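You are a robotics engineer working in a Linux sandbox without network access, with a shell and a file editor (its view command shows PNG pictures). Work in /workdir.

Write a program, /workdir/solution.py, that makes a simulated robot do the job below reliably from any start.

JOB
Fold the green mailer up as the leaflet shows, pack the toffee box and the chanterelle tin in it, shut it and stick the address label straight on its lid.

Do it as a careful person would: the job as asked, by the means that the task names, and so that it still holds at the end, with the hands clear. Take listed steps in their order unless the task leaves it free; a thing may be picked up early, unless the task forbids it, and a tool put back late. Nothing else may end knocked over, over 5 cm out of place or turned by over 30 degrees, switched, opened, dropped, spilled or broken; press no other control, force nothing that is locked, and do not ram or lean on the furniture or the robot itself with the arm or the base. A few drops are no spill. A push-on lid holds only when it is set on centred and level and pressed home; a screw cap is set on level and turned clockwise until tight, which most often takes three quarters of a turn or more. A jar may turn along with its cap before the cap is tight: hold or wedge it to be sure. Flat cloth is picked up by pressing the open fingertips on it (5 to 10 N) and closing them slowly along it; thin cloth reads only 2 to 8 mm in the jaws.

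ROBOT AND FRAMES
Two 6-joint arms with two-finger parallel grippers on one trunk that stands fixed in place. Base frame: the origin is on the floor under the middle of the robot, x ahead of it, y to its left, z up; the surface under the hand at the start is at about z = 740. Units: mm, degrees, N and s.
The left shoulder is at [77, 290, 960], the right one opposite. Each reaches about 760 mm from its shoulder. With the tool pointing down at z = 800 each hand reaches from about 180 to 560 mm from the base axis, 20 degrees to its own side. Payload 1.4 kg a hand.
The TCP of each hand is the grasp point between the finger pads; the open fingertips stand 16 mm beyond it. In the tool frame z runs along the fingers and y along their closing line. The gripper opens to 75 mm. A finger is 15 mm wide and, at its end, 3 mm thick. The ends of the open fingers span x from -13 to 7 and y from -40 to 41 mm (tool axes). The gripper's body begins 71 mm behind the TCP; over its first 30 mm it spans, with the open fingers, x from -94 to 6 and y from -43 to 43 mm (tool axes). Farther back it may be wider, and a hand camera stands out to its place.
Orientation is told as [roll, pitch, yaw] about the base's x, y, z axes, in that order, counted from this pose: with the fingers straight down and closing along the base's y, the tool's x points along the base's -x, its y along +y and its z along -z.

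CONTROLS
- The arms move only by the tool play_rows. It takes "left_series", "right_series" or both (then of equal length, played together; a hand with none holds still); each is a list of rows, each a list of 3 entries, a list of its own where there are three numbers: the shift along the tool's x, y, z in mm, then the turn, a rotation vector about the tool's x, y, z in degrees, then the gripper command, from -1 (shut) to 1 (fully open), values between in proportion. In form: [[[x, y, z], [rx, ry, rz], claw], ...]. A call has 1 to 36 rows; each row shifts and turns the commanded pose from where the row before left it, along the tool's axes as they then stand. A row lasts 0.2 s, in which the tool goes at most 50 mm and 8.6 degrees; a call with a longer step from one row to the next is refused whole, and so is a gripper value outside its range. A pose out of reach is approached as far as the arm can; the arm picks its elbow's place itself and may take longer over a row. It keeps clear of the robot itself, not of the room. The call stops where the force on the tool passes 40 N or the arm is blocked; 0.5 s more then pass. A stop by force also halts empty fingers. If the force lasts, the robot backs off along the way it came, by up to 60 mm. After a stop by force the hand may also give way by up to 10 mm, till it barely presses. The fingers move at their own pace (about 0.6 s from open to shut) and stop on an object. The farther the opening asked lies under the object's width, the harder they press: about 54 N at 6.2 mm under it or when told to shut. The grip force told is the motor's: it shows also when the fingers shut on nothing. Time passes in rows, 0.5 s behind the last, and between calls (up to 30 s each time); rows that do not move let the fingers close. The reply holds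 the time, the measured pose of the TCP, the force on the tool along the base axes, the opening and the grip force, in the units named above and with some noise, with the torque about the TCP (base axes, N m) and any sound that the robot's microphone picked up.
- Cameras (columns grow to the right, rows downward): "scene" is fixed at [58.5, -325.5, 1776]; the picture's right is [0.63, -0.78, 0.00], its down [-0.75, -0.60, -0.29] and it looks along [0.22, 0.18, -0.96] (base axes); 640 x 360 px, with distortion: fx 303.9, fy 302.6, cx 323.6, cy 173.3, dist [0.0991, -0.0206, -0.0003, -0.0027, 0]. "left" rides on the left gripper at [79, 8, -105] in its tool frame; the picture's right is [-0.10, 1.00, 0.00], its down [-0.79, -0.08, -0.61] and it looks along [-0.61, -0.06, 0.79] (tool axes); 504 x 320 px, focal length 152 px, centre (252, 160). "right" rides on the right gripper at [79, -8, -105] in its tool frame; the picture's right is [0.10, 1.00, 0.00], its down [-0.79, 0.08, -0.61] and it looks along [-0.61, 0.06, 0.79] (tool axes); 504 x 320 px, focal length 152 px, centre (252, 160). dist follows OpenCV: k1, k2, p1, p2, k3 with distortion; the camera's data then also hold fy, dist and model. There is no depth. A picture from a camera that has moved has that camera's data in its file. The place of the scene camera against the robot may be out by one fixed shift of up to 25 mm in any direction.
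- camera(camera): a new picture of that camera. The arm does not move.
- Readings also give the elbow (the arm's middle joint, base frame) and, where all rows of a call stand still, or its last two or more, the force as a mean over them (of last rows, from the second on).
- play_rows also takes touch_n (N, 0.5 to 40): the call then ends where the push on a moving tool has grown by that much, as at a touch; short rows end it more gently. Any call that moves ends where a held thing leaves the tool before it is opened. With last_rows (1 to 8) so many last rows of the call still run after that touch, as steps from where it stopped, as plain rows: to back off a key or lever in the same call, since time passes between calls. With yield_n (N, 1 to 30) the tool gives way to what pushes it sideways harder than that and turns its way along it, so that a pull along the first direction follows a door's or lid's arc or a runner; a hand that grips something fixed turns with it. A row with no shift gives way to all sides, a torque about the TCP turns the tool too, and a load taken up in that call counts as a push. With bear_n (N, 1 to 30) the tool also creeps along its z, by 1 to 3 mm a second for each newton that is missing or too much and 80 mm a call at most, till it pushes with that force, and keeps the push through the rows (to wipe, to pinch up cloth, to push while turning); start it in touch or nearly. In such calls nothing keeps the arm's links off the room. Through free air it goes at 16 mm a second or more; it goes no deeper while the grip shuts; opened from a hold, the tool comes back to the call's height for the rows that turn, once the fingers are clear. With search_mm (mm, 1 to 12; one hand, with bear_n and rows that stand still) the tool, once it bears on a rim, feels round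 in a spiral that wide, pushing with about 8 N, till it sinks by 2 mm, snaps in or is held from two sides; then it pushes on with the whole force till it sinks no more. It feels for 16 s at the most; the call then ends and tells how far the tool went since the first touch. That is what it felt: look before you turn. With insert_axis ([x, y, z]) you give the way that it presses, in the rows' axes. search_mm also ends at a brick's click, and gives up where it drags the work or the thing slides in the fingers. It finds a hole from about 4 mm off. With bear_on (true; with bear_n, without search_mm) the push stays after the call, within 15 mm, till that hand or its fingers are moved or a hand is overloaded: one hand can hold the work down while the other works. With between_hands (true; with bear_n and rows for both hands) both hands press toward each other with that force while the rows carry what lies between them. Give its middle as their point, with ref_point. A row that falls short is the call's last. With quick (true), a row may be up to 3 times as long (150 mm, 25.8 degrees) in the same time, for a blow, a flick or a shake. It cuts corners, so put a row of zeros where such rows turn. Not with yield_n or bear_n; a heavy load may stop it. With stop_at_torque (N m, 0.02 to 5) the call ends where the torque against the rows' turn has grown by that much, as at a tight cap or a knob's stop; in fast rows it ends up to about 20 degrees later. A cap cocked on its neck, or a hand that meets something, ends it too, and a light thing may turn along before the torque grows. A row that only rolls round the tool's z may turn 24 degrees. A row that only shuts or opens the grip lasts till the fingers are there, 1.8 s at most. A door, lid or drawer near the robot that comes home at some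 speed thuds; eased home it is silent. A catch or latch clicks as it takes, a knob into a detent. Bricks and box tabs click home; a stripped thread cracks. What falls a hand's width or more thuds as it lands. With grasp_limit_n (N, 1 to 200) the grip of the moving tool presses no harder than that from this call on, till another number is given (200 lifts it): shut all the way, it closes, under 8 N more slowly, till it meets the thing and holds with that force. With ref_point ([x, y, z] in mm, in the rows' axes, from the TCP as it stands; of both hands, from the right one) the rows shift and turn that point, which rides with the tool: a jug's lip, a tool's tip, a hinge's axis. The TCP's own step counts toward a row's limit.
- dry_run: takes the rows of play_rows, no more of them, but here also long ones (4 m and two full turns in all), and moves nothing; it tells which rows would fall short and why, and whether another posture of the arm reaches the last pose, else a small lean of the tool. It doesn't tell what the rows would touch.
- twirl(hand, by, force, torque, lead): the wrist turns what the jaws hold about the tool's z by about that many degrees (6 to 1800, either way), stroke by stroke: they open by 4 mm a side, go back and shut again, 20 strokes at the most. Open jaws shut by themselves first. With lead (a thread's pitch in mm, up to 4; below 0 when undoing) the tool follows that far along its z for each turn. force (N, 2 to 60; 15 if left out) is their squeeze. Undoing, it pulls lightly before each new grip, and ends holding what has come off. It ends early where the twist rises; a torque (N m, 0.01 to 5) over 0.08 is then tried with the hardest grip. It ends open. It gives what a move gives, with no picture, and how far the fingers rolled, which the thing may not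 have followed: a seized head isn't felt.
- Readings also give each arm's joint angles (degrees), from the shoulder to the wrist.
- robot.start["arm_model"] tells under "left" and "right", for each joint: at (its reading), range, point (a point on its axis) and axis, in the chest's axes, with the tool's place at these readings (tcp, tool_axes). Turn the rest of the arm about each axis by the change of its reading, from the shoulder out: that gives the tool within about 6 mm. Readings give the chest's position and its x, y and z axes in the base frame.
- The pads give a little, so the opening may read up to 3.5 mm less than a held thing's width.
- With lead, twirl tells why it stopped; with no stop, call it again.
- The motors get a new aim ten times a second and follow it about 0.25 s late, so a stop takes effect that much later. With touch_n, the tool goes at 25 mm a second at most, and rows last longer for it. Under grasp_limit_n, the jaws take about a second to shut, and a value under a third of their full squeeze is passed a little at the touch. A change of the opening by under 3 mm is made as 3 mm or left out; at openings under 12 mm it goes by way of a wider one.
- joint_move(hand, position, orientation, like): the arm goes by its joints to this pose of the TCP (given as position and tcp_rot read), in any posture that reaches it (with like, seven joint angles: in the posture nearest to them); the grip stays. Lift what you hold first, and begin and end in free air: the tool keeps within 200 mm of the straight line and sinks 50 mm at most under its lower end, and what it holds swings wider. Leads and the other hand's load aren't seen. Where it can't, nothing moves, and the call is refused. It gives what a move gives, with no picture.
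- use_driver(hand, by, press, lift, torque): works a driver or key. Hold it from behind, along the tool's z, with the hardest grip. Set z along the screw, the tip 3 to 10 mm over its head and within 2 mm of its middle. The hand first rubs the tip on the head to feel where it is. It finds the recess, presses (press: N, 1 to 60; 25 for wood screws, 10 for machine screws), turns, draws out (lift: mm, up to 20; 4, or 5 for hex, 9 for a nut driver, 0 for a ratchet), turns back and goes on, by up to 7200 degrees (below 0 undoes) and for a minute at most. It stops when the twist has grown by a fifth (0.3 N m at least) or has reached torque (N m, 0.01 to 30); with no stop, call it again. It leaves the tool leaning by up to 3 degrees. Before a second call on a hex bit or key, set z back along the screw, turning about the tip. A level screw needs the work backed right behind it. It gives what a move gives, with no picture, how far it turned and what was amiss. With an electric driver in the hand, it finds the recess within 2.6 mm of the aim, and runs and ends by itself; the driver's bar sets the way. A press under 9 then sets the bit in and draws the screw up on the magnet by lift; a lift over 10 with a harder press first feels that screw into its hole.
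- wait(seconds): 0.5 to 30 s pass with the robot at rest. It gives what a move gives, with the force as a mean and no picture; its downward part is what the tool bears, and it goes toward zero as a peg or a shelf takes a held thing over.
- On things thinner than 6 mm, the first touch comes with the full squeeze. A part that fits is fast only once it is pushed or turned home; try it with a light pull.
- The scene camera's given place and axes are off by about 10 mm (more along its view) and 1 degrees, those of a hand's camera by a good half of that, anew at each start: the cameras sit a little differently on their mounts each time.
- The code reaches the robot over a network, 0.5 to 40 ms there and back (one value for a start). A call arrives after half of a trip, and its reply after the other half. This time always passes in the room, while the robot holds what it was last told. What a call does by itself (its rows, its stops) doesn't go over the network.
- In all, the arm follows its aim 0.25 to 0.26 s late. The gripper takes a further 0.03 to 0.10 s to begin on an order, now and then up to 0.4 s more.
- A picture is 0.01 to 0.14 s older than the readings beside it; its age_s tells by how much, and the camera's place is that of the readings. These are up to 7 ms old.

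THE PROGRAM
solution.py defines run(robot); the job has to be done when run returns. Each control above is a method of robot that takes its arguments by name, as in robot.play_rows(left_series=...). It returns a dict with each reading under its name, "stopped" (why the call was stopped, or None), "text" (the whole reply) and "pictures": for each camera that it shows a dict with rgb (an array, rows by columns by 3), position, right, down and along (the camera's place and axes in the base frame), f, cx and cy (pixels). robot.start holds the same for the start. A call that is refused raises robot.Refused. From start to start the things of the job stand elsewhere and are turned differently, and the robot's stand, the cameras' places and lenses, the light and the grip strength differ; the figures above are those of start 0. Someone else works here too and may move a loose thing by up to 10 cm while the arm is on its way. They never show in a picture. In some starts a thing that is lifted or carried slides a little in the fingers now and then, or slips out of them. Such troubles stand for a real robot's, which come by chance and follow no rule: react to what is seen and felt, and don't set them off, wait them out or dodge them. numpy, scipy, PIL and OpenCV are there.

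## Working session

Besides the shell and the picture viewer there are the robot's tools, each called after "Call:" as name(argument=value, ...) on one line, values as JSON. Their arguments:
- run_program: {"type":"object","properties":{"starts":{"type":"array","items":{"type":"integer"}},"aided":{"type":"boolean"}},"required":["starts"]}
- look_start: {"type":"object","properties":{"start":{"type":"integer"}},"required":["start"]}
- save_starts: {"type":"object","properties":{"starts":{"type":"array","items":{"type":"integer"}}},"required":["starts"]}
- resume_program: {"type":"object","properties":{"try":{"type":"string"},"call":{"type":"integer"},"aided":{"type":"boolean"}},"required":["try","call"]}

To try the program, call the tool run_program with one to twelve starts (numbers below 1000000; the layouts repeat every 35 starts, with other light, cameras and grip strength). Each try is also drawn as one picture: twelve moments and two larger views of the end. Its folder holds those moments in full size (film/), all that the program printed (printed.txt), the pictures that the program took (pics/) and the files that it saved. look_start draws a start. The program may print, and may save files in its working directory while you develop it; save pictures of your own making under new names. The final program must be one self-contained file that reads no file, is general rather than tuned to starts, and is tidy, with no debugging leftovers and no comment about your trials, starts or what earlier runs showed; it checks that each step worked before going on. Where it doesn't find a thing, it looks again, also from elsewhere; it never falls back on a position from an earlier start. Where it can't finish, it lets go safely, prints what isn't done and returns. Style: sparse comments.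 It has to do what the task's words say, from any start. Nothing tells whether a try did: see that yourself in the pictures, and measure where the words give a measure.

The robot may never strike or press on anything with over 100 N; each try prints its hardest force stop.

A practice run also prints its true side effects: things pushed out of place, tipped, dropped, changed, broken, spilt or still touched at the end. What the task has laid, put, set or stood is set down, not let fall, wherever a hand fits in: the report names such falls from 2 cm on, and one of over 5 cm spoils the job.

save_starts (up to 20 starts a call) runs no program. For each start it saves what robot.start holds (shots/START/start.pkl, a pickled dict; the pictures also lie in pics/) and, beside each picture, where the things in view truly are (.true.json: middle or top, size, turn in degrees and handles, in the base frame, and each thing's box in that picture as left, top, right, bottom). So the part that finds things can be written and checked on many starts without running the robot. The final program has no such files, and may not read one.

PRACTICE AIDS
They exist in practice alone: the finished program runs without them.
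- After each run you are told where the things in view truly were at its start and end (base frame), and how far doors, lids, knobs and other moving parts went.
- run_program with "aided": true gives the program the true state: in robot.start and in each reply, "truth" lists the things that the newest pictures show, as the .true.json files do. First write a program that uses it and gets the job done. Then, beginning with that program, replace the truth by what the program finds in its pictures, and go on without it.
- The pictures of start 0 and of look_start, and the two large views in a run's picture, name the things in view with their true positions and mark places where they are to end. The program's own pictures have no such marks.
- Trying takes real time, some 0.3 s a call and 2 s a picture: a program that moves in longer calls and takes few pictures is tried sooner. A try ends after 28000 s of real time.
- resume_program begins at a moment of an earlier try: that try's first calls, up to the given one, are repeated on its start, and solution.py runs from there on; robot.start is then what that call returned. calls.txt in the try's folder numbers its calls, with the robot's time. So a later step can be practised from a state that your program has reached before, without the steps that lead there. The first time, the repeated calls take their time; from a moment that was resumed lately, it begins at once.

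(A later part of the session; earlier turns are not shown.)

```bash
cd /workdir; diff -u /tmp/src_103/c_moves.py src/c_moves.py; diff -u /tmp/src_103/d_plan.py src/d_plan.py; diff -u /tmp/src_103/a_base.py src/a_base.py; cat dev/harness.py
```

```text
--- /tmp/src_103/c_moves.py	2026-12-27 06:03:09.560989735 +0000
+++ src/c_moves.py	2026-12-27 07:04:52.310724473 +0000
@@ -242,11 +242,23 @@
     """In the label's frame: the near finger bends the tab up, the jaws take it and draw the label off."""
     def at(x, z, gap):
         return pose((TAB - LABEL_LENGTH / 2 + x, 0, z), pitch, 0, yaw, gap, finger=-np.sign(yaw))
-    return Stroke(RIGHT, [at(-42, 70, 60)], [at(-38, -18, 60), at(-18, -18, 60)],
-                  [at(-14, -8, 50), at(-10, 0, 35), at(-6, 5, 20), at(-4, 7, 10), at(-3, 7, 0)],
+
+    if pitch < 25:
+        under = [at(-34, 70, OPEN), at(-33, -13, OPEN), at(-23, -13, OPEN), at(-20, -9, 68), at(-17, -5, 58), at(-14, -2, 46)]
+    else:
+        under = [at(-42, 70, 60), at(-38, -18, 60), at(-18, -18, 60), at(-14, -8, 50)]
+    return Stroke(RIGHT, under[:1], under[1:], [at(-10, 0, 35), at(-6, 5, 20), at(-4, 7, 10), at(-3, 7, 0)],
                   [at(-3, 20, 0), at(10, 50, 0), at(35, 85, 0), at(35, 130, 0)], step=5)
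 
 
+def push_feeder(corner):
+    """In the label's frame: pushes on the feeder's front, beside the tab."""
+    def at(x, z, push=0):
+        return pose((FEEDER_FRONT + x, -53 * corner, z), -18, 0, 90 * corner, force=(push, 0, 0))
+    return Stroke(RIGHT, [at(15, 70)], [at(-8, 15), at(-14, -11), at(-8, -11)], [at(x, -11, 6) for x in range(-5, 45, 5)],
+                  [at(-5, -11), at(0, 10), at(20, 70)], step=8)
+
+
 LABEL_PLACE = vec(0, -19, LID_HEIGHT)
 
 
@@ -259,8 +271,8 @@
         return pose((touch[0] + x, touch[1], LID_HEIGHT + z), 25, 0, yaw, gap)
 
     high = touch[2] - LID_HEIGHT
-    return Stroke(RIGHT, [at(0, high + 30)], [at(0, high + 8), at(0, high - 3)],
-                  [at(-10, 75), at(-24, 53), at(-36, 32), at(-44, 17)],
+    return Stroke(RIGHT, [at(-14, high + 30)], [at(-14, high + 8), at(-14, high - 3)],
+                  [at(-14, 62), at(-26, 48), at(-36, 32), at(-44, 17)],
                   [at(-44, 17, 16), at(-58, 11, 16), at(-66, 9, 16), at(-90, 9, 16), at(-110, 70, 16)], step=4)
 
 
--- /tmp/src_103/d_plan.py	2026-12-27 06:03:09.560620932 +0000
+++ src/d_plan.py	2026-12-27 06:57:56.935993447 +0000
@@ -51,6 +51,10 @@
     return norm(np.maximum(beyond, 0)) + np.minimum(beyond.max(-1), 0)
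 
 
+def platform_room(points):
+    return box_distance(points, (-200, -430, PLATFORM_BOTTOM), (PLATFORM_FRONT, 430, PLATFORM_TOP)) - 15
+
+
 def thinned(points, cell=14):
     return points[np.unique(np.round(points / cell), axis=0, return_index=True)[1]]
 
@@ -67,8 +71,7 @@
         return -(points[..., :2] @ self.edges[:, :2].T + self.edges[:, 2]).max(-1)
 
     def room(self, points, feeder=True):
-        rooms = [self.far - points[..., 0] + 0.25 * (points[..., 2] - TABLE), points[..., 0] - 70,
-                 box_distance(points, (-200, -430, PLATFORM_BOTTOM), (PLATFORM_FRONT, 430, PLATFORM_TOP)) - 15]
+        rooms = [self.far - points[..., 0] + 0.25 * (points[..., 2] - TABLE), points[..., 0] - 70, platform_room(points)]
         if feeder:
             local = self.label.local(points)
             rooms += [box_distance(local, (-35, -60, -200), (87, 60, 0)), box_distance(local, (-57, -38, -4), (0, 38, 4))]
--- /tmp/src_103/a_base.py	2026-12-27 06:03:09.560177921 +0000
+++ src/a_base.py	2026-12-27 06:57:56.934061231 +0000
@@ -231,9 +231,12 @@
         tip, _, places, axes = self.forward(q)
         return q + np.degrees(np.cross(axes, (tip - places) / 1000) @ goal.force / JOINT_STIFFNESS)
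 
+    def commanded(self, goal):
+        return Pose(*self.forward(self.aim(goal))[:2], goal.gap, goal.force)
+
     def give(self, goal, way):
         """By how many millimetres a newton more winds the joints up along a way."""
-        tips = [self.forward(self.aim(goal._replace(force=force)))[0] for force in (way, 0 * way)]
+        tips = [self.commanded(goal._replace(force=force)).p for force in (way, 0 * way)]
         return (tips[0] - tips[1]) @ way
 
     def true_pose(self, q):
@@ -333,7 +336,7 @@
     def straight(self, arm, poses, step):
         path, last = [], arm.command
         for arm.goal in poses:
-            end = arm.forward(arm.aim(arm.goal))[:2]
+            end = arm.commanded(arm.goal)[:2]
             path += [(*p, arm.goal.gap) for p in self.between(last, end, step)]
             last = end
         return path
# dev solution: exec'd from solution.py. Pickles the Job after each step so that resume_program can go on from there.
import sys,importlib,numpy as np
sys.path.insert(0,'/workdir'); sys.dont_write_bytecode=True
import main; importlib.reload(main)
exec(open('/workdir/dev/hooks.py').read())
from main import *
LOG=open('log.txt','w')
def log(*a): print(*a,file=LOG,flush=True)
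def short(n): return ''.join(w[0] for w in n.split()) if ' ' in n else n[:2]
TN={'front':'front wall','back':'back wall','lid':'lid','tuck':'tuck flap'}
for h in('left','right'): TN.update({f'{h} front ear':f'{h} front ear',f'{h} back ear':f'{h} back ear',f'{h} wing':f'{h} lid wing',f'{h} outer':f'{h} outer wall',f'{h} ridge':f'{h} wall top',f'{h} inner':f'{h} inner wall'})
def truth(r):
    m=r.truth.get('green mailer'); return np.array([*m['centre'][:2],wrap(m['yaw']+90)]) if m else np.zeros(3)
def tfolds(r): return ' '.join(f"{short(k)}{r.truth[v]['now']:.0f}" for k,v in TN.items() if v in r.truth and abs(r.truth[v]['now'])>1)
_fit=main.fit_card; FIT=[]
VIEWS=[]
def fit_card2(*a):
    o=_fit(*a); FIT.append(o); VIEWS[:]=a[0]; return o
main.fit_card=fit_card2
_look=Bench.look
def look(s,scans=(),anywhere=False):
    FIT.clear(); t0=time.time(); before=s.mailer.place; f0=dict(s.folds); ok=_look(s,scans,anywhere); r=s.hands.robot; e=s.mailer.place-truth(r); e[2]=wrap(e[2]); d=s.mailer.place-before; d[2]=wrap(d[2])
    log(f' [{r.n}] look',ok,s.mailer.place.round(),'d',d.round(),'err',e.round(),[(int(f[2]),round(float(f[3]),2)) for f in FIT],
        ' '.join(f"{short(k)}{v:.0f}/{r.truth.get(TN[k],{}).get('now',np.nan):.0f}" for k,v in s.folds.items() if k.split()[-1] not in('ridge','inner')))
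    pickle.dump(dict(views=[(v.arm,v.joints,v.rgb.astype(np.uint8),v.hidden,v.table,v.focal,v.centre) for v in VIEWS],before=before,f0=f0,place=s.mailer.place,folds=s.folds,scans=scans,truth=r.truth),open(f'look{r.n}.pk','wb'))
    return ok
Bench.look=look
_play=Hands.play
def play(s,paths,**k):
    ok=_play(s,paths,**k); r=s.robot
    for a in paths:
        if np.linalg.norm(a.goal.force)>0 or not ok:
            log(f' [{r.n}]',a.name[0],'' if ok else 'FAILED','off',(a.now.p-a.goal.p).round(1),'F',a.goal.force.round(),'felt',np.round(r.last.get(a.name+'_contact_force',[0])),'gap',a.gap)
    return ok
Hands.play=play
def labinfo(r):
    t=r.truth['address label']; M=Frame.on_table(*truth(r)); return f"label {M.local(t['centre']).round()} {wrap(t['yaw']+90-M.heading)} {t['foot_top_z']} lid {r.truth['lid']['now']}"
def goodsinfo(r):
    M=Frame.on_table(*truth(r)); return ' '.join(f"{n[:3]}{M.local(r.truth[n]['centre']).round()}{wrap(r.truth[n]['yaw']-M.heading):.0f}" for n in GOODS if n in r.truth)
def mprint(*a): log('!!',f'[{RR[0].n}]',*a)
main.print=mprint; RR=[None]
_sg=Job.see_good
def see_good(s,name):
    o=_sg(s,name); r=s.hands.robot; t=r.truth[name]; log(f' [{r.n}] good',name[:3],o,s.goods[name].place.round(),'err',(s.goods[name].origin[:2]-t['centre'][:2]).round(),round((s.goods[name].heading-t['yaw']+90)%180-90)); return o
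Job.see_good=see_good
_sl=Job.see_label
def see_label(s):
    o=_sl(s); r=s.hands.robot; t=r.truth['address label']; log(f' [{r.n}] label',o,s.label.place.round(),'err',(s.label.origin[:2]-t['centre'][:2]).round(),round(wrap(s.label.heading-t['yaw']-90),1),s.peeling()); return o
Job.see_label=see_label
_w=View.whiteness
def whiteness(s,l): o=_w(s,l); log('  whiteness',round(o,2)); return o
View.whiteness=whiteness
def dev(robot,last=99,state=None):
    if state:
        d=sorted(glob.glob(f'/workdir/runs/{state[0]:03d}_*'+(f'start{state[2]}' if len(state)>2 else '')))[0]
        job,n,tr=pickle.load(open(f'{d}/step{state[1]}.pk','rb')); r=Rec(robot,n); r.truth={**tr,**r.truth}; job.hands.robot=r; first=state[1]+1
        for a in job.hands.arms: a.table=getattr(a,'table',np.array([215,196,166.] if a.side>0 else [175,163,137.]))
        if not hasattr(job.site,'edges'): job.site.edges=np.array([[-1,0,255.],[0,1,-430]])
        for side,k in job.holds.items():
            for v in vars(main).values():
                if isinstance(v,Stroke) and v.side==k.side and len(v.poses)==len(k.poses) and np.allclose([p.p for p in v.poses],[p.p for p in k.poses]): job.holds[side]=v
    else: r=Rec(robot); job=Job(r); first=0
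    RR[0]=r
    if not hasattr(job,'rolled'): job.rolled=set()
    if 'walls' in getattr(job,'places',{}): job.places['nudging']=job.places['front wall']=job.places['back wall']=job.places['walls']
    try:
        for i,(what,step) in list(enumerate(job.steps()))[first:last+1]:
            t0=time.time(); log('==',i,what); ok=job.attempt(step)
            log('##',i,'ok' if ok else 'FAIL',f'@{r.n} {time.time()-t0:.0f}s',truth(r),tfolds(r) if i>1 else '',labinfo(r) if i>11 else '',goodsinfo(r) if i in(8,9) else '')
            if not ok or i==min(last,len(job.steps())-1): print(i,'ok' if ok else 'FAIL',r.n,labinfo(r) if i>11 else '')
            if i==0 and ok: log({k:v.round() for k,v in job.places.items()},'label',job.label.place,{k:v.place for k,v in job.goods.items()},'err',job.mailer.place-truth(r))
            if not ok: break
            job.hands.robot=None; pickle.dump((job,r.n,r.truth),open(f'step{i}.pk','wb')); job.hands.robot=r
        else:
            if last==99: job.attempt(job.withdraw)
    finally: r.save()
def auto(robot,last=99,states=()):
    """fresh start, or resume: picks the saved step (run,step,start) whose hands stand where the robot's do"""
    if 'arm_model' in robot.start and not states: return dev(robot,last)
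    best=(1e9,None)
    for st in states:
        d=sorted(glob.glob(f'/workdir/runs/{st[0]:03d}_*start{st[2]}'))[0]; job=pickle.load(open(f'{d}/step{st[1]}.pk','rb'))[0]
        best=min(best,(sum(norm(a.reading[0]-a.reading[1]@TIP-robot.start[a.name+'_position']) for a in job.hands.arms),st))
    log('resume match',best)
    dev(robot,last,best[1] if best[0]<6 else None)
```

```bash
cd /workdir; cat src/a_base.py
```

```text
"""Fold the green mailer, pack it, shut it and stick the address label on its lid."""
from collections import namedtuple
from functools import lru_cache

import cv2
import numpy as np
from scipy.ndimage import map_coordinates
from scipy.spatial import ConvexHull, cKDTree
from scipy.spatial.transform import Rotation

TABLE = 740.0
X, Y, Z = np.eye(3)
POINTING_DOWN = np.diag([-1.0, 1.0, -1.0])
TIP = np.array([1.5, 0.0, 16.0])
OPEN = 75.0
JOINT_STIFFNESS = np.array([400, 360, 300, 14, 14, 11.0])  # N m / rad
TILTS = np.array(sorted(range(-30, 55, 5), key=abs))[:, None]
PLATFORM_FRONT, PLATFORM_BOTTOM, PLATFORM_TOP = 162, 785, 850


class Setback(Exception):
    """Something went wrong; the step may be tried again."""


# ---------------------------------------------------------------- geometry

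def vec(*values):
    return np.array(values, float)


def sin(deg):
    return np.sin(np.radians(deg))


def cos(deg):
    return np.cos(np.radians(deg))


def wrap(deg):
    return (deg + 180) % 360 - 180


def norm(v):
    return np.linalg.norm(v, axis=-1)


def turn(axis, deg=None):
    """Rotation about an axis; without an angle the axis is a rotation vector in degrees."""
    length = norm(axis)
    if length < 1e-9:
        return np.eye(3)
    x, y, z = np.asarray(axis) / length
    cross = np.array([[0, -z, y], [z, 0, -x], [-y, x, 0]])
    deg = length if deg is None else deg
    return np.eye(3) + sin(deg) * cross + (1 - cos(deg)) * cross @ cross


def rotvec(R):
    return Rotation.from_matrix(R).as_rotvec(degrees=True)


def grid(*axes):
    return np.stack(np.meshgrid(*axes, indexing="ij"), -1).reshape(-1, len(axes))


def block(xs, ys, zs):
    return grid(xs, ys, zs).astype(float)


def interpolated(keys, spacing=(15, 15, 6)):
    parts = [np.linspace(a, b, int(np.abs((b - a) / spacing).max()) + 2)[1:] for a, b in zip(keys, keys[1:])]
    return np.vstack([keys[0], *parts])


Pose = namedtuple("Pose", "p R gap force")


def pose(at, pitch=0, lean=0, yaw=0, gap=0, force=(0, 0, 0), finger=0):
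    """A fingertip pose, told for the left hand; the right hand takes its mirror image.

    The tip leads away from the robot by pitch and toward the other hand by lean; yaw swings
    the camera outward. With finger = -1 or 1 the place is that of one finger, not the middle.
    """
    axis = vec(np.tan(np.radians(pitch)), -np.tan(np.radians(lean)), -1)
    tilt = turn(np.cross(-Z, axis), np.degrees(np.arccos(1 / norm(axis))))
    R = tilt @ turn(Z, -yaw) @ POINTING_DOWN
    return Pose(vec(*at) - finger * gap / 2 * R[:, 1], R, gap, vec(*force))


def shifted(p, by, **changes):
    return p._replace(p=p.p + by, **changes)


class Frame:
    def __init__(self, origin, R):
        self.origin, self.R = origin, R

    @classmethod
    def on_table(cls, x, y, heading, height=0):
        return cls(vec(x, y, TABLE + height), turn(Z, heading))

    @property
    def heading(self):
        return np.degrees(np.arctan2(self.R[1, 0], self.R[0, 0]))

    @property
    def place(self):
        return vec(*self.origin[:2], self.heading)

    def world(self, points):
        return np.asarray(points, float) @ self.R.T + self.origin

    def local(self, points):
        return (np.asarray(points, float) - self.origin) @ self.R

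    def sub(self, at=(0, 0, 0), axis=Z, deg=0):
        return Frame(self.world(at), self.R @ turn(axis, deg))

    def put(self, poses, side=1):
        m = vec(1, side, 1)
        return [Pose(self.world(p.p * m), self.R @ (p.R * np.outer(m, m)), p.gap, self.R @ (p.force * m))
                for p in poses]


BASE = Frame.on_table(0, 0, 0)


def camera_frame(picture):
    axes = np.array([picture[name] for name in ("right", "down", "along")]).T
    return Frame(vec(*picture["position"]), Rotation.from_matrix(axes).as_matrix())


def gripper_parts(gap):
    """Corners of the gripper's convex parts, in the tool's axes from the fingertip."""
    outline = [(-3.5, 16, 2.5), (-13, 4, 5), (-30, -15, 10), (-52, -41, 19), (-91, -53, 27)]
    parts = [np.vstack([block([x, 7], [s * gap / 2, s * min(gap / 2 + thick, 62)], [z]) for x, z, thick in pair])
             for s in (1, -1) for pair in (outline[:4], outline[3:])]
    parts += [block([-94, 8], [-48, 48], [-62, -90]), block([-73, -13], [-30, 30], [-90, -200]),
              block([0, 80], [-8, 8], [-110, -124]), block([72, 100], [-22, 22], [-100, -128])]
    return [part - TIP for part in parts]


@lru_cache(maxsize=None)
def gripper_shape(gap):
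    """Points on the gripper, and the faces of each of its parts."""
    parts = gripper_parts(gap)
    points = [(part + np.roll(part, shift, 0)) / 2 for part in parts for shift in (0, 1, 4)]
    return np.vstack(points), [ConvexHull(part).equations for part in parts]


def gripper_points(poses):
    return np.vstack([gripper_shape(round(p.gap))[0] @ p.R.T + p.p for p in poses])


def clearance(p, points):
    """How far the gripper keeps from the points, at least."""
    local = (points - p.p) @ p.R
    local = np.vstack([local[norm(local) < 260], 260 * Z])
    return min((local @ faces[:, :3].T + faces[:, 3]).max(1).min() for faces in gripper_shape(round(p.gap))[1])


# -------------------------------------------------------------------- arms

class Arm:
    """Kinematics of one arm, with the joint and camera offsets found by calibration."""

    def __init__(self, start, name):
        self.name, self.side = name, 1 if name == "left" else -1
        model, chest = start["arm_model"][name], np.array(start["chest position"])
        used = [0, 1, 3, 4, 5, 6]
        points, axes = np.array(model["point"])[used] + chest, np.array(model["axis"])[used]
        tcp, R = np.array(model["tcp"]) + chest, np.array(model["tool_axes"]).T
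        wrist = points[5] + axes[5] * ((points[4] - points[5]) @ axes[5])
        self.base = points[0] * (1, 1, 0)
        self.shoulder = vec(norm((points[1] - self.base)[:2]), 0, points[1][2])
        self.links = norm(np.diff([points[1], points[2], points[3], wrist], axis=0))
        self.hand = (tcp - wrist) @ R + TIP
        self.limits = np.tile([-360.0, 360.0], (6, 1))
        now = self.inverse(tcp + R @ TIP, R)[0]
        sense = np.sign((self.forward(now)[3] * axes).sum(1))[:, None]
        span = np.array(model["range"])[used] - np.array(model["at"])[used, None]
        self.limits = np.sort(now[:, None] + sense * span)
        self.offsets, self.mount, self.stand = np.zeros(6), np.zeros(6), Frame(np.zeros(3), np.eye(3))
        self.table = None  # the table's colour in this arm's camera
        self.read(start)
        self.command, self.goal = self.reading, self.now
        tip, R = self.reading
        camera = camera_frame(start["pictures"][name])
        self.seat = Frame((camera.origin - tip) @ R, R.T @ camera.R)

    def forward(self, q):
        """Fingertip, tool axes, joint places and joint axes at these angles."""
        swing = turn(Z, q[0])
        places = [self.base, self.base + swing @ self.shoulder]
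        for length, slope in zip(self.links, np.cumsum(q[1:4])):
            places.append(places[-1] + swing @ vec(sin(slope), 0, cos(slope)) * length)
        wrist = swing @ turn(Y, slope)
        R = wrist @ turn(X, q[4]) @ turn(Z, q[5])
        axes = [Z] + [swing[:, 1]] * 3 + [wrist[:, 0], R[:, 2]]
        return places[-1] + R @ self.hand, R, np.array(places + places[-1:]), np.array(axes)

    def inverse(self, p, R):
        """Joint angles and their least distance from a limit; takes stacks of poses too."""
        w = p - R @ self.hand - self.base
        swing = np.arctan2(w[..., 1], w[..., 0])
        c, s = np.cos(swing)[..., None], np.sin(swing)[..., None]
        ahead, across = c * R[..., 0, :] + s * R[..., 1, :], c * R[..., 1, :] - s * R[..., 0, :]
        slope = np.arctan2(ahead[..., 2], R[..., 2, 2]) % (2 * np.pi)
        a, b, last = self.links
        r = norm(w[..., :2]) - self.shoulder[0] - last * np.sin(slope)
        z = w[..., 2] - self.shoulder[2] - last * np.cos(slope)
        bend = np.arccos(np.clip((r * r + z * z - a * a - b * b) / (2 * a * b), -1, 1))
        upper = np.arctan2(r, z) - np.arctan2(b * np.sin(bend), a + b * np.cos(bend))
        q = np.degrees(np.stack([swing, upper, bend, slope - upper - bend, -np.arcsin(across[..., 2].clip(-1, 1)),
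                                 np.arctan2(across[..., 0], across[..., 1])], -1))
        margin = np.minimum(q - self.limits[:, 0], self.limits[:, 1] - q).min(-1)
        return q, np.minimum(margin, (a + b - np.hypot(r, z)) / 2)

    def solve(self, p, R):
        """Motor angles that truly bring the fingertip to this pose, and their margin."""
        q, margin = self.inverse(self.stand.local(p), self.stand.R.T @ R)
        q = q - self.offsets
        return q, np.minimum(margin, np.minimum(q - self.limits[:, 0], self.limits[:, 1] - q).min(-1))

    def margin(self, poses):
        return self.solve(np.array([p.p for p in poses]), np.array([p.R for p in poses]))[1].min()

    def aim(self, goal):
        """Motor angles for a pose, wound up so that the soft joints push with its force."""
        q = self.solve(goal.p, goal.R)[0]
        tip, _, places, axes = self.forward(q)
        return q + np.degrees(np.cross(axes, (tip - places) / 1000) @ goal.force / JOINT_STIFFNESS)

    def commanded(self, goal):
        return Pose(*self.forward(self.aim(goal))[:2], goal.gap, goal.force)

    def give(self, goal, way):
        """By how many millimetres a newton more winds the joints up along a way."""
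        tips = [self.commanded(goal._replace(force=force)).p for force in (way, 0 * way)]
        return (tips[0] - tips[1]) @ way

    def true_pose(self, q):
        tip, R = self.forward(q + self.offsets)[:2]
        return Pose(self.stand.world(tip), self.stand.R @ R, self.gap, np.zeros(3))

    @property
    def now(self):
        return self.true_pose(self.joints)

    def motion(self, first):
        """What takes things that were held at a former pose along with the hand."""
        spin = self.now.R @ first.R.T
        return Frame(self.now.p - spin @ first.p, spin)

    def read(self, reply):
        R = Rotation.from_euler("xyz", reply[self.name + "_tcp_rot"], degrees=True).as_matrix() @ POINTING_DOWN
        self.reading = np.array(reply[self.name + "_position"]) + R @ TIP, R
        self.joints = self.inverse(*self.reading)[0]
        self.gap = reply[self.name + "_finger_gap"]

    def eased(self, poses):
        """The poses, tilted as little as brings them well within reach."""
        out = np.mean([p.p for p in poses], 0) - self.base
        tilts = Rotation.from_rotvec(TILTS * np.cross(out, Z) / norm(out[:2]), degrees=True).as_matrix()
        margins = self.solve(np.array([p.p for p in poses]), tilts[:, None] @ np.array([p.R for p in poses]))[1]
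        return [p._replace(R=tilts[np.minimum(margins.min(1), 10).argmax()] @ p.R) for p in poses]

    def sweep(self, poses):
        """The poses that the hand passes on its way, joint by joint, through these."""
        angles, gap = [self.solve(p.p, p.R)[0] for p in poses], max(p.gap for p in poses)
        return [self.true_pose(q)._replace(gap=gap) for q in interpolated(angles, (2.5, 2.5, 3, 6, 6, 8))]

    def hull(self):
        """Convex parts of the gripper and the arm where they are now."""
        p = self.now
        joints = self.stand.world(self.forward(self.joints + self.offsets)[2][1:5])
        cube = block([-42, 42], [-42, 42], [-42, 42])
        return ([part @ p.R.T + p.p for part in gripper_parts(self.gap)]
                + [np.vstack([a + cube, b + cube]) for a, b in zip(joints, joints[1:])])


class Hands:
    """Plays fingertip poses on both arms and keeps track of what they were last told."""

    def __init__(self, robot):
        self.robot = robot
        self.left, self.right = self.arms = [Arm(robot.start, name) for name in ("left", "right")]
        self.heard = ""

    def update(self, reply):
        for arm in self.arms:
            arm.read(reply)
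        self.heard += "".join(line for line in reply.get("text", "").splitlines() if line.startswith("heard"))
        return reply

    def other(self, arm):
        return self.right if arm is self.left else self.left

    def wait(self, seconds):
        self.update(self.robot.wait(seconds=seconds))

    def go(self, arm, poses, step=15, **options):
        return self.play({arm: self.straight(arm, poses, step)}, **options)

    def go_both(self, paths, step=15):
        return self.play({arm: self.straight(arm, poses, step) for arm, poses in paths.items()})

    def travel(self, paths):
        """Moves through free air, joint by joint, so that the way is always within reach."""
        return self.play({arm: self.by_joints(arm, poses) for arm, poses in paths.items()})

    def grip(self, arm, gap, **options):
        return self.go(arm, [arm.goal._replace(gap=gap)], **options)

    def drive(self, arm, poses, step, most, holder=None):
        """Follows poses against a resistance, aiming beyond each by what the fingertip stayed behind before.

        With a holder, the poses go along with that hand as it gives way.
        """
        lead, first = np.zeros(3), holder and holder.now
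        for p in poses:
            if holder:
                p, = holder.motion(first).put([p])
            if not self.go(arm, [shifted(p, lead * p.force.any())], step):
                return False
            lead += 0.7 * (p.p - arm.now.p)
            lead *= min(1, most * arm.give(p, lead / norm(lead)) / norm(lead))
        return True

    @staticmethod
    def between(start, end, step):
        spin = rotvec(start[1].T @ end[1])
        n = int(max(norm(end[0] - start[0]) / step, norm(spin) / 8)) + 1
        return [(start[0] + (end[0] - start[0]) * t, start[1] @ turn(spin * t)) for t in np.arange(1, n + 1) / n]

    def straight(self, arm, poses, step):
        path, last = [], arm.command
        for arm.goal in poses:
            end = arm.commanded(arm.goal)[:2]
            path += [(*p, arm.goal.gap) for p in self.between(last, end, step)]
            last = end
        return path

    def by_joints(self, arm, poses):
        path, last = [], arm.command
        for arm.goal in poses:
            q0, q1 = arm.inverse(*last)[0], arm.aim(arm.goal)
            n = int(np.abs((q1 - q0) * (1.5, 1.5, 1.5, 1, 1, 1)).max() / 7) + 1
            for q in np.linspace(q0, q1, n + 1)[1:]:
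                path += [(*p, arm.goal.gap) for p in self.between(last, arm.forward(q)[:2], 46)]
                last = path[-1][:2]
        return path

    @staticmethod
    def rows(arm, path):
        rows, (p0, R0) = [], arm.command
        for p, R, gap in path:
            shift = ((p - R @ TIP) - (p0 - R0 @ TIP)) @ R0
            rows.append([shift.tolist(), rotvec(R0.T @ R).tolist(), float(np.clip(gap / OPEN * 2 - 1, -1, 1))])
            p0, R0 = p, R
        return rows

    def play(self, paths, **options):
        """Plays the paths together; False if a hand was stopped for good or fell short."""
        for _ in range(4):
            n = max(map(len, paths.values()))
            paths = {arm: path + path[-1:] * (n - len(path)) for arm, path in paths.items()}
            for first in range(0, n, 36):
                part = {arm: path[first:first + 36] for arm, path in paths.items()}
                series = {arm.name + "_series": self.rows(arm, path) for arm, path in part.items()}
                reply = self.update(self.robot.play_rows(**series, **options))
                for arm, path in part.items():
                    arm.command = path[-1][:2]
                short = "short by" in reply["text"]
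                if reply["stopped"] or short:
                    break
            else:
                return True
            # After a stop the robot counts further rows from where the hands are.
            for arm in self.arms if reply["stopped"] else part:
                arm.command = arm.reading
            if short or "left the tool" not in reply["stopped"]:
                return False
            done = first + np.argmin(sum(norm([p[0] - arm.reading[0] for p in path]) for arm, path in part.items()))
            paths = {arm: self.between_rows(arm, path[done:]) for arm, path in paths.items()}
            for arm in set(self.arms) - set(paths):
                paths[arm] = self.straight(arm, [arm.goal], 15)
        return False

    def between_rows(self, arm, path):
        return [(*p, path[0][2]) for p in self.between(arm.command, path[0], 15)] + path[1:]
```

```bash
cd /workdir; sed -n 225,296p src/c_moves.py; cat src/d_plan.py; cat src/e_bench.py
```

```text
                  [at(*spec, (-4, 0, 1)) for spec in ((first, 92, 14), (first, 105, 12), (first + 1, 118, 10), (54, 118, 9))]
                  + [at(*spec, (-2.5, 0, 3)) for spec in ((58, 118, 7), (62, 116, 3), (66, 113, -1), (70, 110, -2))], step=8)


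def press_lid():
    """The rear finger takes the lid on down while the front one passes outside the box."""
    def at(lid, pitch, gap, force, above=0):
        frame = lid_frame(lid)
        return pose(frame.world((2.5 + above, -5, 76)), pitch, 27, 90, gap, -force * frame.R[:, 0], finger=1)

    return Stroke(RIGHT, [at(70, 15, OPEN, 0, 45)], [at(70, 15, OPEN, 0, 10)],
                  [at(*spec) for spec in ((71, 35, 38, 4), (72, 25, 44, 5), (74, 15, 54, 6), (77, 15, 70, 7), (84, 15, 70, 9),
                                          (90, 15, 70, 11), (90, 15, 70, 18))],
                  [at(90, 15, 70, 0), at(90, 15, 70, 0, 60)], step=6)


def peel(pitch, yaw):
    """In the label's frame: the near finger bends the tab up, the jaws take it and draw the label off."""
    def at(x, z, gap):
        return pose((TAB - LABEL_LENGTH / 2 + x, 0, z), pitch, 0, yaw, gap, finger=-np.sign(yaw))

    if pitch < 25:
        under = [at(-34, 70, OPEN), at(-33, -13, OPEN), at(-23, -13, OPEN), at(-20, -9, 68), at(-17, -5, 58), at(-14, -2, 46)]
    else:
        under = [at(-42, 70, 60), at(-38, -18, 60), at(-18, -18, 60), at(-14, -8, 50)]
    return Stroke(RIGHT, under[:1], under[1:], [at(-10, 0, 35), at(-6, 5, 20), at(-4, 7, 10), at(-3, 7, 0)],
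                  [at(-3, 20, 0), at(10, 50, 0), at(35, 85, 0), at(35, 130, 0)], step=5)


def push_feeder(corner):
    """In the label's frame: pushes on the feeder's front, beside the tab."""
    def at(x, z, push=0):
        return pose((FEEDER_FRONT + x, -53 * corner, z), -18, 0, 90 * corner, force=(push, 0, 0))
    return Stroke(RIGHT, [at(15, 70)], [at(-8, 15), at(-14, -11), at(-8, -11)], [at(x, -11, 6) for x in range(-5, 45, 5)],
                  [at(-5, -11), at(0, 10), at(20, 70)], step=8)


LABEL_PLACE = vec(0, -19, LID_HEIGHT)


def lay_label(yaw):
    """The hanging label's far edge sticks first; the hand then sinks toward the front and slips off."""
    R = LOCAL.put([pose((0, 0, 0), 25, 0, yaw)], RIGHT)[0].R
    touch = (LABEL_PLACE + X * LABEL_LENGTH / 2 - R @ (97 * Z)) * (1, -1, 1)

    def at(x, z, gap=0):
        return pose((touch[0] + x, touch[1], LID_HEIGHT + z), 25, 0, yaw, gap)

    high = touch[2] - LID_HEIGHT
    return Stroke(RIGHT, [at(-14, high + 30)], [at(-14, high + 8), at(-14, high - 3)],
                  [at(-14, 62), at(-26, 48), at(-36, 32), at(-44, 17)],
                  [at(-44, 17, 16), at(-58, 11, 16), at(-66, 9, 16), at(-90, 9, 16), at(-110, 70, 16)], step=4)


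def on_lid(x, y, z, down=0):
    return pose((x, y, LID_HEIGHT + z), 0, 55, 90, force=(0, 0, -down))


BOX_HOLD = Stroke(LEFT, [on_lid(35, 130, 70)], [on_lid(35, 62, 12), on_lid(35, 62, -2)], [on_lid(35, 62, -2, 12)],
                  [on_lid(35, 62, -2), on_lid(35, 70, 40)], step=8)


def wipe(across):
    y = LABEL_PLACE[1] + across
    return Stroke(LEFT, [on_lid(45, y, 30)], [on_lid(45, y, 5), on_lid(45, y, 0, 6)], [on_lid(-50, y, 0, 6)],
                  [on_lid(-50, y, 30)], step=10)


def beside_box(out, z, push=0):
    return pose((0, HALF_WIDTH + 3 + out, z), 0, 20, force=(0, -push, 0))


# ------------------------------------------------------- where to do the work

def both_sides(**angles):
    return {f"{hand} {name.replace('_', ' ')}": angle for name, angle in angles.items() for hand in ("left", "right")}


WALLS_UP = {"front": 83, "back": 90, "lid": -35, "tuck": 10, **both_sides(front_ear=0, back_ear=-35)}
EARS_IN = {**WALLS_UP, **both_sides(front_ear=85, back_ear=85)}
LOCKED = both_sides(outer=90, ridge=90, inner=90)
TRAY = {**EARS_IN, **LOCKED, "front": 90, "back": 89}
SHUT = {**TRAY, **both_sides(wing=90), "lid": 90, "tuck": 90}

Stage = namedtuple("Stage", "strokes folds headings carrier")
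FACING, ACROSS = range(-45, 46, 5), range(70, 111, 5)
NUDGING = Stage([FRONT_HOLD, FRONT_NUDGE], {}, ACROSS, None)
STAGES = {
    "front wall": Stage([FRONT_HOLD, FRONT_RAISE, LEFT_PINCH], {}, ACROSS, None),
    "back wall": Stage([TUCK_HOLD, TUCK_NUDGE, BACK_HOLD, BACK_RAISE, crease_back(160)], {"front": 83}, ACROSS, LEFT_PINCH),
    "right ears": Stage([fold_ear(RIGHT, 1, -40), fold_ear(RIGHT, -1), RIGHT_PINCH], WALLS_UP, FACING, LEFT_PINCH),
    "left side": Stage([fold_ear(LEFT, 1, -40), fold_ear(LEFT, -1), level_ear(80), slip_under(LEFT),
                        roll_wall(LEFT), SIDE_HOLD],
                       EARS_IN, FACING, RIGHT_PINCH),
    "right side": Stage([slip_under(RIGHT), roll_wall(RIGHT)],
                        {**TRAY, "right outer": 0, "right ridge": 0, "right inner": 0}, FACING, SIDE_HOLD),
    "packing": Stage([lay_in(15, 3, 60), grab_lid(-30)], TRAY, FACING, SIDE_HOLD),
    "flaps": Stage([fold_tuck(), fold_wing(LEFT), fold_wing(RIGHT)], {**TRAY, "lid": LID_WORK}, FACING, grab_lid(-30)),
    "shutting": Stage([BACKSTOP, tuck_in(0, 70), press_lid()], SHUT, FACING, fold_wing(LEFT)),
}


def labelling(yaw):
    return Stage([lay_label(yaw), BOX_HOLD, wipe(-24), wipe(24)], SHUT, FACING, None)


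def stage_moves(stage):
    held = [(stage.carrier.side, stage.carrier.work[-1:] + stage.carrier.leave)] if stage.carrier else []
    return held + [(stroke.side, stroke.poses) for stroke in stage.strokes]


def placed(points, places):
    """Points of a frame on the table, for each of the frame's places (x, y, heading)."""
    return np.swapaxes(spins(places) @ points.T, 1, 2) + lifted(places[:, :2], TABLE)[:, None]


def spins(places):
    return Rotation.from_rotvec(places[:, 2:] * Z, degrees=True).as_matrix()


def box_distance(points, low, high):
    beyond = np.maximum(low - points, points - high)
    return norm(np.maximum(beyond, 0)) + np.minimum(beyond.max(-1), 0)


def platform_room(points):
    return box_distance(points, (-200, -430, PLATFORM_BOTTOM), (PLATFORM_FRONT, 430, PLATFORM_TOP)) - 15


def thinned(points, cell=14):
    return points[np.unique(np.round(points / cell), axis=0, return_index=True)[1]]


class Site:
    """Rates places for the mailer by the arms' reach and by the room left to all that stands around."""

    def __init__(self, arms, label, edges, blank):
        self.arms, self.label, self.edges = arms, label, edges
        # The leaflet stands at the back of the table, somewhere beyond the blank.
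        self.far = max(600, card_points(blank, {})[:, 0].max() + 20, 800 - self.inland(400 * X))

    def inland(self, points):
        return -(points[..., :2] @ self.edges[:, :2].T + self.edges[:, 2]).max(-1)

    def room(self, points, feeder=True):
        rooms = [self.far - points[..., 0] + 0.25 * (points[..., 2] - TABLE), points[..., 0] - 70, platform_room(points)]
        if feeder:
            local = self.label.local(points)
            rooms += [box_distance(local, (-35, -60, -200), (87, 60, 0)), box_distance(local, (-57, -38, -4), (0, 38, 4))]
        return np.min(rooms, axis=(0, -1))

    def reach(self, moves, places):
        margins = [self.arms[side].solve(placed(np.array([p.p for p in poses]), places),
                                         spins(places)[:, None] @ np.array([p.R for p in poses]))[1].min(1)
                   for side, poses in moves]
        return np.min(margins, axis=0)

    @staticmethod
    def cloud(moves, folds):
        points = np.vstack([card_points(LOCAL, folds)] + [gripper_points(poses) for _, poses in moves])
        return thinned(points[(points[:, 2] < 125) | (points[:, 0] > 100)])

    def rate(self, moves, folds, places):
        score = 2 * np.minimum(self.reach(moves, places), 10) + np.minimum(self.inland(places) - 85, 0) / 2
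        cloud = self.cloud(moves, folds)
        for part in np.array_split(np.arange(len(places)), len(places) // 100 + 1):
            score[part] += np.minimum(self.room(placed(cloud, places[part])), 20)
        return score

    def choose(self, stage, previous=None):
        moves = stage_moves(stage)
        places = grid(np.arange(350, 500, 12.0), np.arange(-200, 261, 15.0), stage.headings)
        liking = -np.abs(places - (385, -100, np.median(stage.headings))) @ (0.015, 0.012, 0.06)
        shortlist = np.argsort(-2 * np.minimum(self.reach(moves, places), 10) - liking)[:2500]
        places, score = places[shortlist], self.rate(moves, stage.folds, places[shortlist]) + liking[shortlist]
        if stage.carrier:
            best = np.argsort(-score)[:150]
            places, carry = places[best], [(stage.carrier.side, stage.carrier.work[-1:])]
            way = [self.rate(carry, stage.folds, previous + (places - previous) * t) for t in (0.2, 0.4, 0.6, 0.8)]
            score = score[best] + np.min(way, axis=0)
        if previous is not None:
            score -= 0.02 * norm(places - previous)
        return places[score.argmax()]

    def route(self, start, goal, folds, goods=()):
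        """Places from start to goal, turning about the blank's middle where there is room."""
        def middles(places, sign):
            return places + sign * (spins(places) @ (45 * X))

        rim, best = card_points(LOCAL, folds)[::2], (np.inf, None)
        spin = wrap(goal[2] - start[2])
        first, last = middles(np.array([start, goal]), 1)
        for heading in start[2] + spin, start[2] + spin - np.copysign(360, spin):
            end = vec(*last[:2], heading)
            vias = [[vec(x, y, start[2]), vec(x, y, heading)] for x, y in grid(range(320, 481, 15), range(-150, 281, 20))]
            for via in [[], *vias]:
                path = interpolated([first, *via, end])
                points = placed(rim, middles(path, -1))
                rooms = np.min([self.room(points)] + [norm(points - good.origin).min(1) - 55 for good in goods], axis=0)
                cost = (20 * max(0, min(18, rooms[0], rooms[-1]) - rooms.min()) + np.maximum(18 - rooms, 0).mean()
                        + len(path) + 0.3 * points[..., 1].max() * (not goods) + np.maximum(150 - self.inland(path), 0).mean() / 2)
                best = min(best, (cost, middles(path, -1)), key=lambda option: option[0])
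        return best[1]


# ------------------------------------------------ looking and getting about

SURVEY = [pose(*spec, gap=OPEN) for spec in (
    ((300, 140, 220), 0, 0, 0), ((290, 300, 190), -5, 0, 0), ((420, 360, 170), 0, 0, -30),
    ((470, 300, 160), 10, -15, 45), ((480, 230, 140), 25, 10, 100), ((420, 280, 130), 0, 48, 88),
    ((330, 220, 130), 5, 40, 20), ((420, 130, 140), 40, 10, 10), ((330, 170, 150), 0, 0, 45))]
WATCH = [((-70, 210, 170), 0, 10, 60), ((-110, 150, 210), 0, 0, 20), ((0, 250, 150), 0, 25, 85)]
HANGING = {LEFT: 25, RIGHT: 100}  # how far the goods and the label reach beyond the fingertips
SLIDING = 0.4  # friction of card on the table
SLIP = 0.3  # how much farther a fingertip goes than the blank that it drags
FEEDER = block(np.linspace(-57, 87, 9), np.linspace(-60, 60, 7), [0, -25, -50])
PRESSABLE = [((-52, -78), (275, 78)), ((-52, -220), (53, 220)), ((-52, -140), (99, 140))]
PRESS_POINTS = lifted(grid(range(-30, 260, 35), range(-190, 191, 38)), 3)
FOLD_RANGES = {"front": range(0, 121, 8), "back": range(0, 121, 8), "lid": range(-56, 95, 7), "tuck": range(0, 150, 10),
               "ear": range(-70, 121, 10), "wing": range(0, 150, 10), "outer": range(0, 91, 10)}


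def near(place, other, mm, deg):
    return norm(place[:2] - other[:2]) < mm and abs(wrap(place[2] - other[2])) < deg


def trails(points, places):
    """The ways of fingertips that drag the blank by these points, and how far they keep from its rim."""
    frames, local = [Frame.on_table(*place) for place in places], [points]
    for before, after in zip(frames, frames[1:]):
        local.append(local[-1] + SLIP * (local[-1] - after.local(before.world(local[-1]))))
    inside = np.max([-box_distance(np.array(local)[..., :2], *corners) for corners in PRESSABLE], axis=0)
    return np.stack([frame.world(p) for frame, p in zip(frames, local)], 1), inside.min(0)


def good_points(name, frame):
    length, width, height = GOODS[name]
    return frame.world(block(np.linspace(-0.5, 0.5, 7) * length, np.linspace(-0.5, 0.5, 4) * width, [height]))


class Bench:
    """Knows where things are and moves the hands among them."""

    def __init__(self, robot):
        self.hands = Hands(robot)
        self.arms = {arm.side: arm for arm in self.hands.arms}
        self.mailer = self.label = self.site = None
        self.folds, self.goods = {}, {}
        self.worked = []  # folds that have been worked on since they were last seen
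        self.holds = {}  # side: the stroke by which that hand holds the mailer
        self.loads = {}  # side: the poses that would put back what that hand carries
        self.handled = set()  # goods that have been picked up
        self.rolled = set()  # sides whose wall has been worked on

    def tour(self, poses):
        views = []
        for p in poses:
            self.hands.travel({arm: BASE.put([p], arm.side) for arm in self.hands.arms})
            views += [View(self.hands, arm) for arm in self.hands.arms]
        return views

    def look(self, unsure=(), anywhere=False):
        """Measures the mailer from where the hands are. unsure: folds that may stand at any angle."""
        views = [View(self.hands, arm) for side, arm in self.arms.items() if side not in self.holds]

        def fit(place):
            place, folds, count, share = fit_card(views, place, self.folds)
            for name in unsure:
                folds[name] = scan_fold(views, Frame.on_table(*place), {name: 0, **folds}, name, FOLD_RANGES[name.split()[-1]])
            if unsure:
                place, folds, count, share = fit_card(views, place, folds)
            enough = 20 if near(place, self.mailer.place, 20, 8) else 100
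            return share * (count > enough), Frame.on_table(*place), folds

        best = fit(self.mailer.place)
        for start in [self.mailer.place] + [None] * anywhere:
            if best[0] < 0.8:
                other = fit(find_card(views, self.folds, start))
                best = other if other[0] > best[0] + 0.03 else best
        if best[0] > 0.6:
            self.mailer, self.folds = best[1:]
        return best[0] > 0.6

    def locate(self, *unsure):
        """Looks, and if need be looks again from elsewhere; False if the hands had to move for that."""
        unsure = [*self.worked, *unsure]
        at_once = self.look(unsure) or self.look_around(unsure)
        self.worked = []
        return at_once

    def look_around(self, unsure=()):
        for spot in WATCH:
            for side in set(self.arms) - set(self.holds):
                self.stand_by(side, spot)
            if self.look(unsure, anywhere=True):
                return False
        raise Setback("the mailer is not to be seen as it should be")

    def obstacles(self, side):
        return np.vstack([gripper_points([self.arms[-side].now]), self.label.world(FEEDER),
                          card_points(self.mailer, self.folds), card_points(self.mailer, self.folds, rim=False),
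                          *(good_points(*good) for good in self.goods.items())])

    def fly(self, side, goal):
        """Takes a hand through the air to a pose, by a way that passes everything."""
        arm, points = self.arms[side], self.obstacles(side)
        start = arm.now._replace(gap=arm.goal.gap)
        goal = goal._replace(gap=0) if side in self.loads else goal
        below = HANGING[side] * (side in self.loads)

        def room(p):
            corners = gripper_points([p])
            return min(clearance(p, points), corners[:, 2].min() - TABLE, self.site.room(corners, feeder=False) + 10)

        def raised(p, height, back=0):
            p = shifted(p, -back * p.R[:, 2])
            return arm.eased([shifted(p, Z * max(0, TABLE + height - p.p[2]))])[0]

        aside = self.watch_pose(side, WATCH[0])._replace(gap=start.gap)
        ways = [[goal]] + [[raised(start, height, back), *via, raised(goal, height, back), goal]
                           for via in ([], [aside]) for back in (0, 70) for height in (110, 170, 260)]
        needed, rated = min(20 + below, room(start), room(goal)) - 4, []
        for way in ways:
            rated.append(min(map(room, arm.sweep([start, *way]))))
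            if rated[-1] >= needed:
                break
        if arm.margin([goal]) < 0 or not self.hands.travel({arm: ways[np.argmax(rated)]}):
            raise Setback(f"the {arm.name} hand did not get to its place")

    def watch_pose(self, side, spot, beyond=20):
        (dx, dy, z), *angles = spot
        x, y, _ = self.mailer.origin
        at = np.clip(x + dx, 270, 430), max(side * y + dy, beyond), z
        return self.arms[side].eased(BASE.put([pose(at, *angles, gap=OPEN)], side))[0]

    def stand_by(self, side, spot=WATCH[0]):
        self.fly(side, self.watch_pose(side, spot))

    def make_way(self, side, points):
        """Takes a hand aside if it is idle and near these points."""
        hand = gripper_points([self.arms[side].now])
        if side not in {*self.holds, *self.loads} and cKDTree(points[:, :2]).query(hand[:, :2])[0].min() < 55:
            self.fly(side, self.watch_pose(side, WATCH[0], max(20, (side * points[:, 1]).max() + 160)))

    def approach(self, stroke):
        """Hovers for a stroke till the mailer is seen from there where it was expected."""
        poor_view = False
        for _ in range(4):
            expected = self.mailer.place
            self.make_way(-stroke.side, gripper_points(self.mailer.put(stroke.poses)))
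            self.fly(stroke.side, self.mailer.put(stroke.hover)[0])
            if not self.look() and not poor_view:
                self.look_around()
                poor_view = near(self.mailer.place, expected, 20, 8)
            elif near(self.mailer.place, expected, 20, 8):
                return
        raise Setback("the mailer does not stay in place")

    def play(self, stroke, *parts, frame=None):
        arm = self.arms[stroke.side]
        if not self.hands.go(arm, (frame or self.mailer).put(sum(parts, [])), stroke.step):
            raise Setback(f"the {arm.name} hand was stopped")

    def drive(self, stroke, most, holder=None):
        arm = self.arms[stroke.side]
        if not self.hands.drive(arm, self.mailer.put(stroke.work), stroke.step, most, holder):
            raise Setback(f"the {arm.name} hand was stopped")

    def perform(self, stroke, seconds, holder=None):
        """With a holder, the hand makes up in the end for what that one gave way."""
        self.approach(stroke)
        first = holder and holder.now
        self.play(stroke, stroke.hover, stroke.enter, stroke.work)
        if holder:
            self.play(stroke, self.mailer.put(stroke.work[-1:]), frame=holder.motion(first))
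        self.hands.wait(seconds)
        self.play(stroke, stroke.leave)

    def hold(self, stroke, thickness=None):
        if self.holds.get(stroke.side) is stroke:
            return
        self.release(stroke.side)
        self.approach(stroke)
        self.play(stroke, stroke.hover, stroke.enter, stroke.work)
        self.holds[stroke.side] = stroke
        if thickness and not thickness[0] < self.arms[stroke.side].gap < thickness[1]:
            raise Setback("the jaws missed the card")

    def release(self, side):
        if side in self.holds:
            stroke = self.holds.pop(side)
            self.play(stroke, stroke.leave)

    def carry(self, side, place):
        """Slides the mailer over the table in the hand that pinches it."""
        if near(self.mailer.place, place, 8, 3):
            return
        held, start = self.holds[side].work[-1], self.mailer.place
        way = interpolated([start, vec(*place[:2], start[2] + wrap(place[2] - start[2]))], (15, 15, 5))
        poses = [Frame.on_table(*p).put([held._replace(force=-3 * Z)])[0] for p in way[1:]]
        card = placed(card_points(LOCAL, self.folds), way).reshape(-1, 3)
        self.make_way(-side, np.vstack([gripper_points(poses), card[card[:, 2] > self.arms[-side].now.p[2] - 30]]))
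        self.mailer = Frame.on_table(*place)
        if not self.hands.go(self.arms[side], poses + self.mailer.put([held])):
            self.mailer = Frame.on_table(*way[np.argmin(norm([p.p - self.arms[side].now.p for p in poses]))])
            raise Setback("the mailer could not be moved on")

    def on_blank(self, side, way, height=0, down=0):
        """A fingertip along a way over the blank; leaning, it presses softly."""
        tips = (way + (height - TABLE) * Z) * (1, side, 1)
        steps = np.diff(tips, axis=0, prepend=tips[:1])
        poses = [pose(p, np.interp(p[0], [220, 360], [-25, 5]), 35, force=down * (SLIDING * step / (norm(step) + 1) - Z))
                 for p, step in zip(tips, steps)]
        return [self.arms[side].eased([p])[0] for p in BASE.put(poses, side)]

    def press_points(self, leg):
        """The best two points to drag the blank by along this leg, and how well they will do."""
        def rate(side, way):
            poses = self.on_blank(side, way)
            return min(2 * self.arms[side].margin(poses), self.site.room(gripper_points(poses)),
                       self.site.inland(way).min() - 25, 15)

        ways, inside = trails(PRESS_POINTS, leg)
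        usable = inside > min(14, np.sort(inside)[-8])
        points, ways = PRESS_POINTS[usable], ways[usable][:, np.linspace(0, len(leg) - 1, 4).astype(int)]
        left, right = (np.minimum([rate(side, way) for way in ways], inside[usable] - 8) for side in (LEFT, RIGHT))
        abreast, apart = (ways[:, None] - ways)[..., 1].min(2), norm(points[:, None] - points)
        score = np.minimum(np.minimum.outer(left, right), np.minimum(abreast - 100, (apart - 170) / 4)) + apart / 100
        return score.max(), points[list(np.unravel_index(score.argmax(), score.shape))]

    def drag(self, place):
        """Slides the flat blank under two fingertips, leg by leg."""
        def tips(side, part, *how):
            return self.on_blank(side, ways[side][part], *how)

        def together(step, *parts):
            paths = {arm: sum((tips(side, *part) for part in parts), []) for side, arm in self.arms.items()}
            if not self.hands.go_both(paths, step):
                raise Setback("the blank could not be moved")

        first, whole, last = slice(1), slice(None), slice(-1, None)
        for done in range(9):
            if near(self.mailer.place, place, 14 + 2 * done, 5 + done / 2):
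                return
            route = self.site.route(self.mailer.place, place, self.folds, self.goods.values())
            spun = np.abs(route[:, 2] - route[0, 2])
            legs = [route[spun <= most] for most in (90, 70, 50, 25)]
            options = [(*self.press_points(leg), leg) for leg in {len(leg): leg for leg in legs}.values()]
            _, points, leg = max(options, key=lambda option: min(option[0], 8) + abs(option[2][-1, 2] - route[0, 2]) / 20)
            ways = dict(zip((LEFT, RIGHT), trails(points, leg)[0]))
            for side in sorted(self.arms, key=lambda side: side * (self.arms[side].now.p - ways[side][0])[1]):
                self.fly(side, tips(side, first, 70)[0])
            if not (self.locate() and near(self.mailer.place, leg[0], 15, 6)):
                continue
            leg[0] += (*(self.mailer.place - leg[0])[:2], wrap(self.mailer.heading - leg[0, 2]))
            ways = dict(zip((LEFT, RIGHT), trails(points, leg)[0]))
            together(8, (first, 12), (first, 0), (first, 0, 8))
            self.mailer = Frame.on_table(*leg[len(leg) // 2])
            together(15, (whole, 0, 8))
            self.mailer = Frame.on_table(*leg[-1])
            together(12, (last, 0, 4), (last, 0), (last, 8), (last, 70))
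            self.locate()
        raise Setback("the blank does not get to its place")

    def shove(self, place):
        """Slides the shut box between two fingertips."""
        def tips(side, places, *how):
            return [self.arms[side].eased(Frame.on_table(*p).put([beside_box(*how)], side))[0] for p in places]

        def together(*legs):
            paths = {arm: sum((tips(side, *leg) for leg in legs), []) for side, arm in self.arms.items()}
            if not self.hands.go_both(paths, 10):
                raise Setback("the box could not be moved")

        for side in self.arms:
            self.fly(side, tips(side, [self.mailer.place], 25, 110)[0])
        self.locate()
        way = interpolated([self.mailer.place, place], (15, 15, 5))
        together((way[:1], 25, 110), (way[:1], 15, 25), (way[:1], 0, 25, 2), (way, 0, 25, 5))
        together((way[-1:], 0, 25), (way[-1:], 15, 25), (way[-1:], 25, 110))
        self.mailer = Frame.on_table(*place)
        self.locate()

    def withdraw(self):
        """Lets go of the mailer, puts back what is carried and takes both hands clear."""
        for side, arm in self.arms.items():
            if side in self.loads:
                continue
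            here = arm.now._replace(gap=min(arm.gap + 25, OPEN) if arm.gap > 1 else 0)
            self.hands.go(arm, [here], grasp_limit_n=200)
            self.hands.go(arm, arm.eased([shifted(here, 15 * Z - 60 * here.R[:, 2])]))
        self.holds = {}
        for side, poses in list(self.loads.items()):
            self.fly(side, poses[0])
            self.hands.go(self.arms[side], poses, 10)
            del self.loads[side]
        for side in self.arms:
            self.stand_by(side)
```

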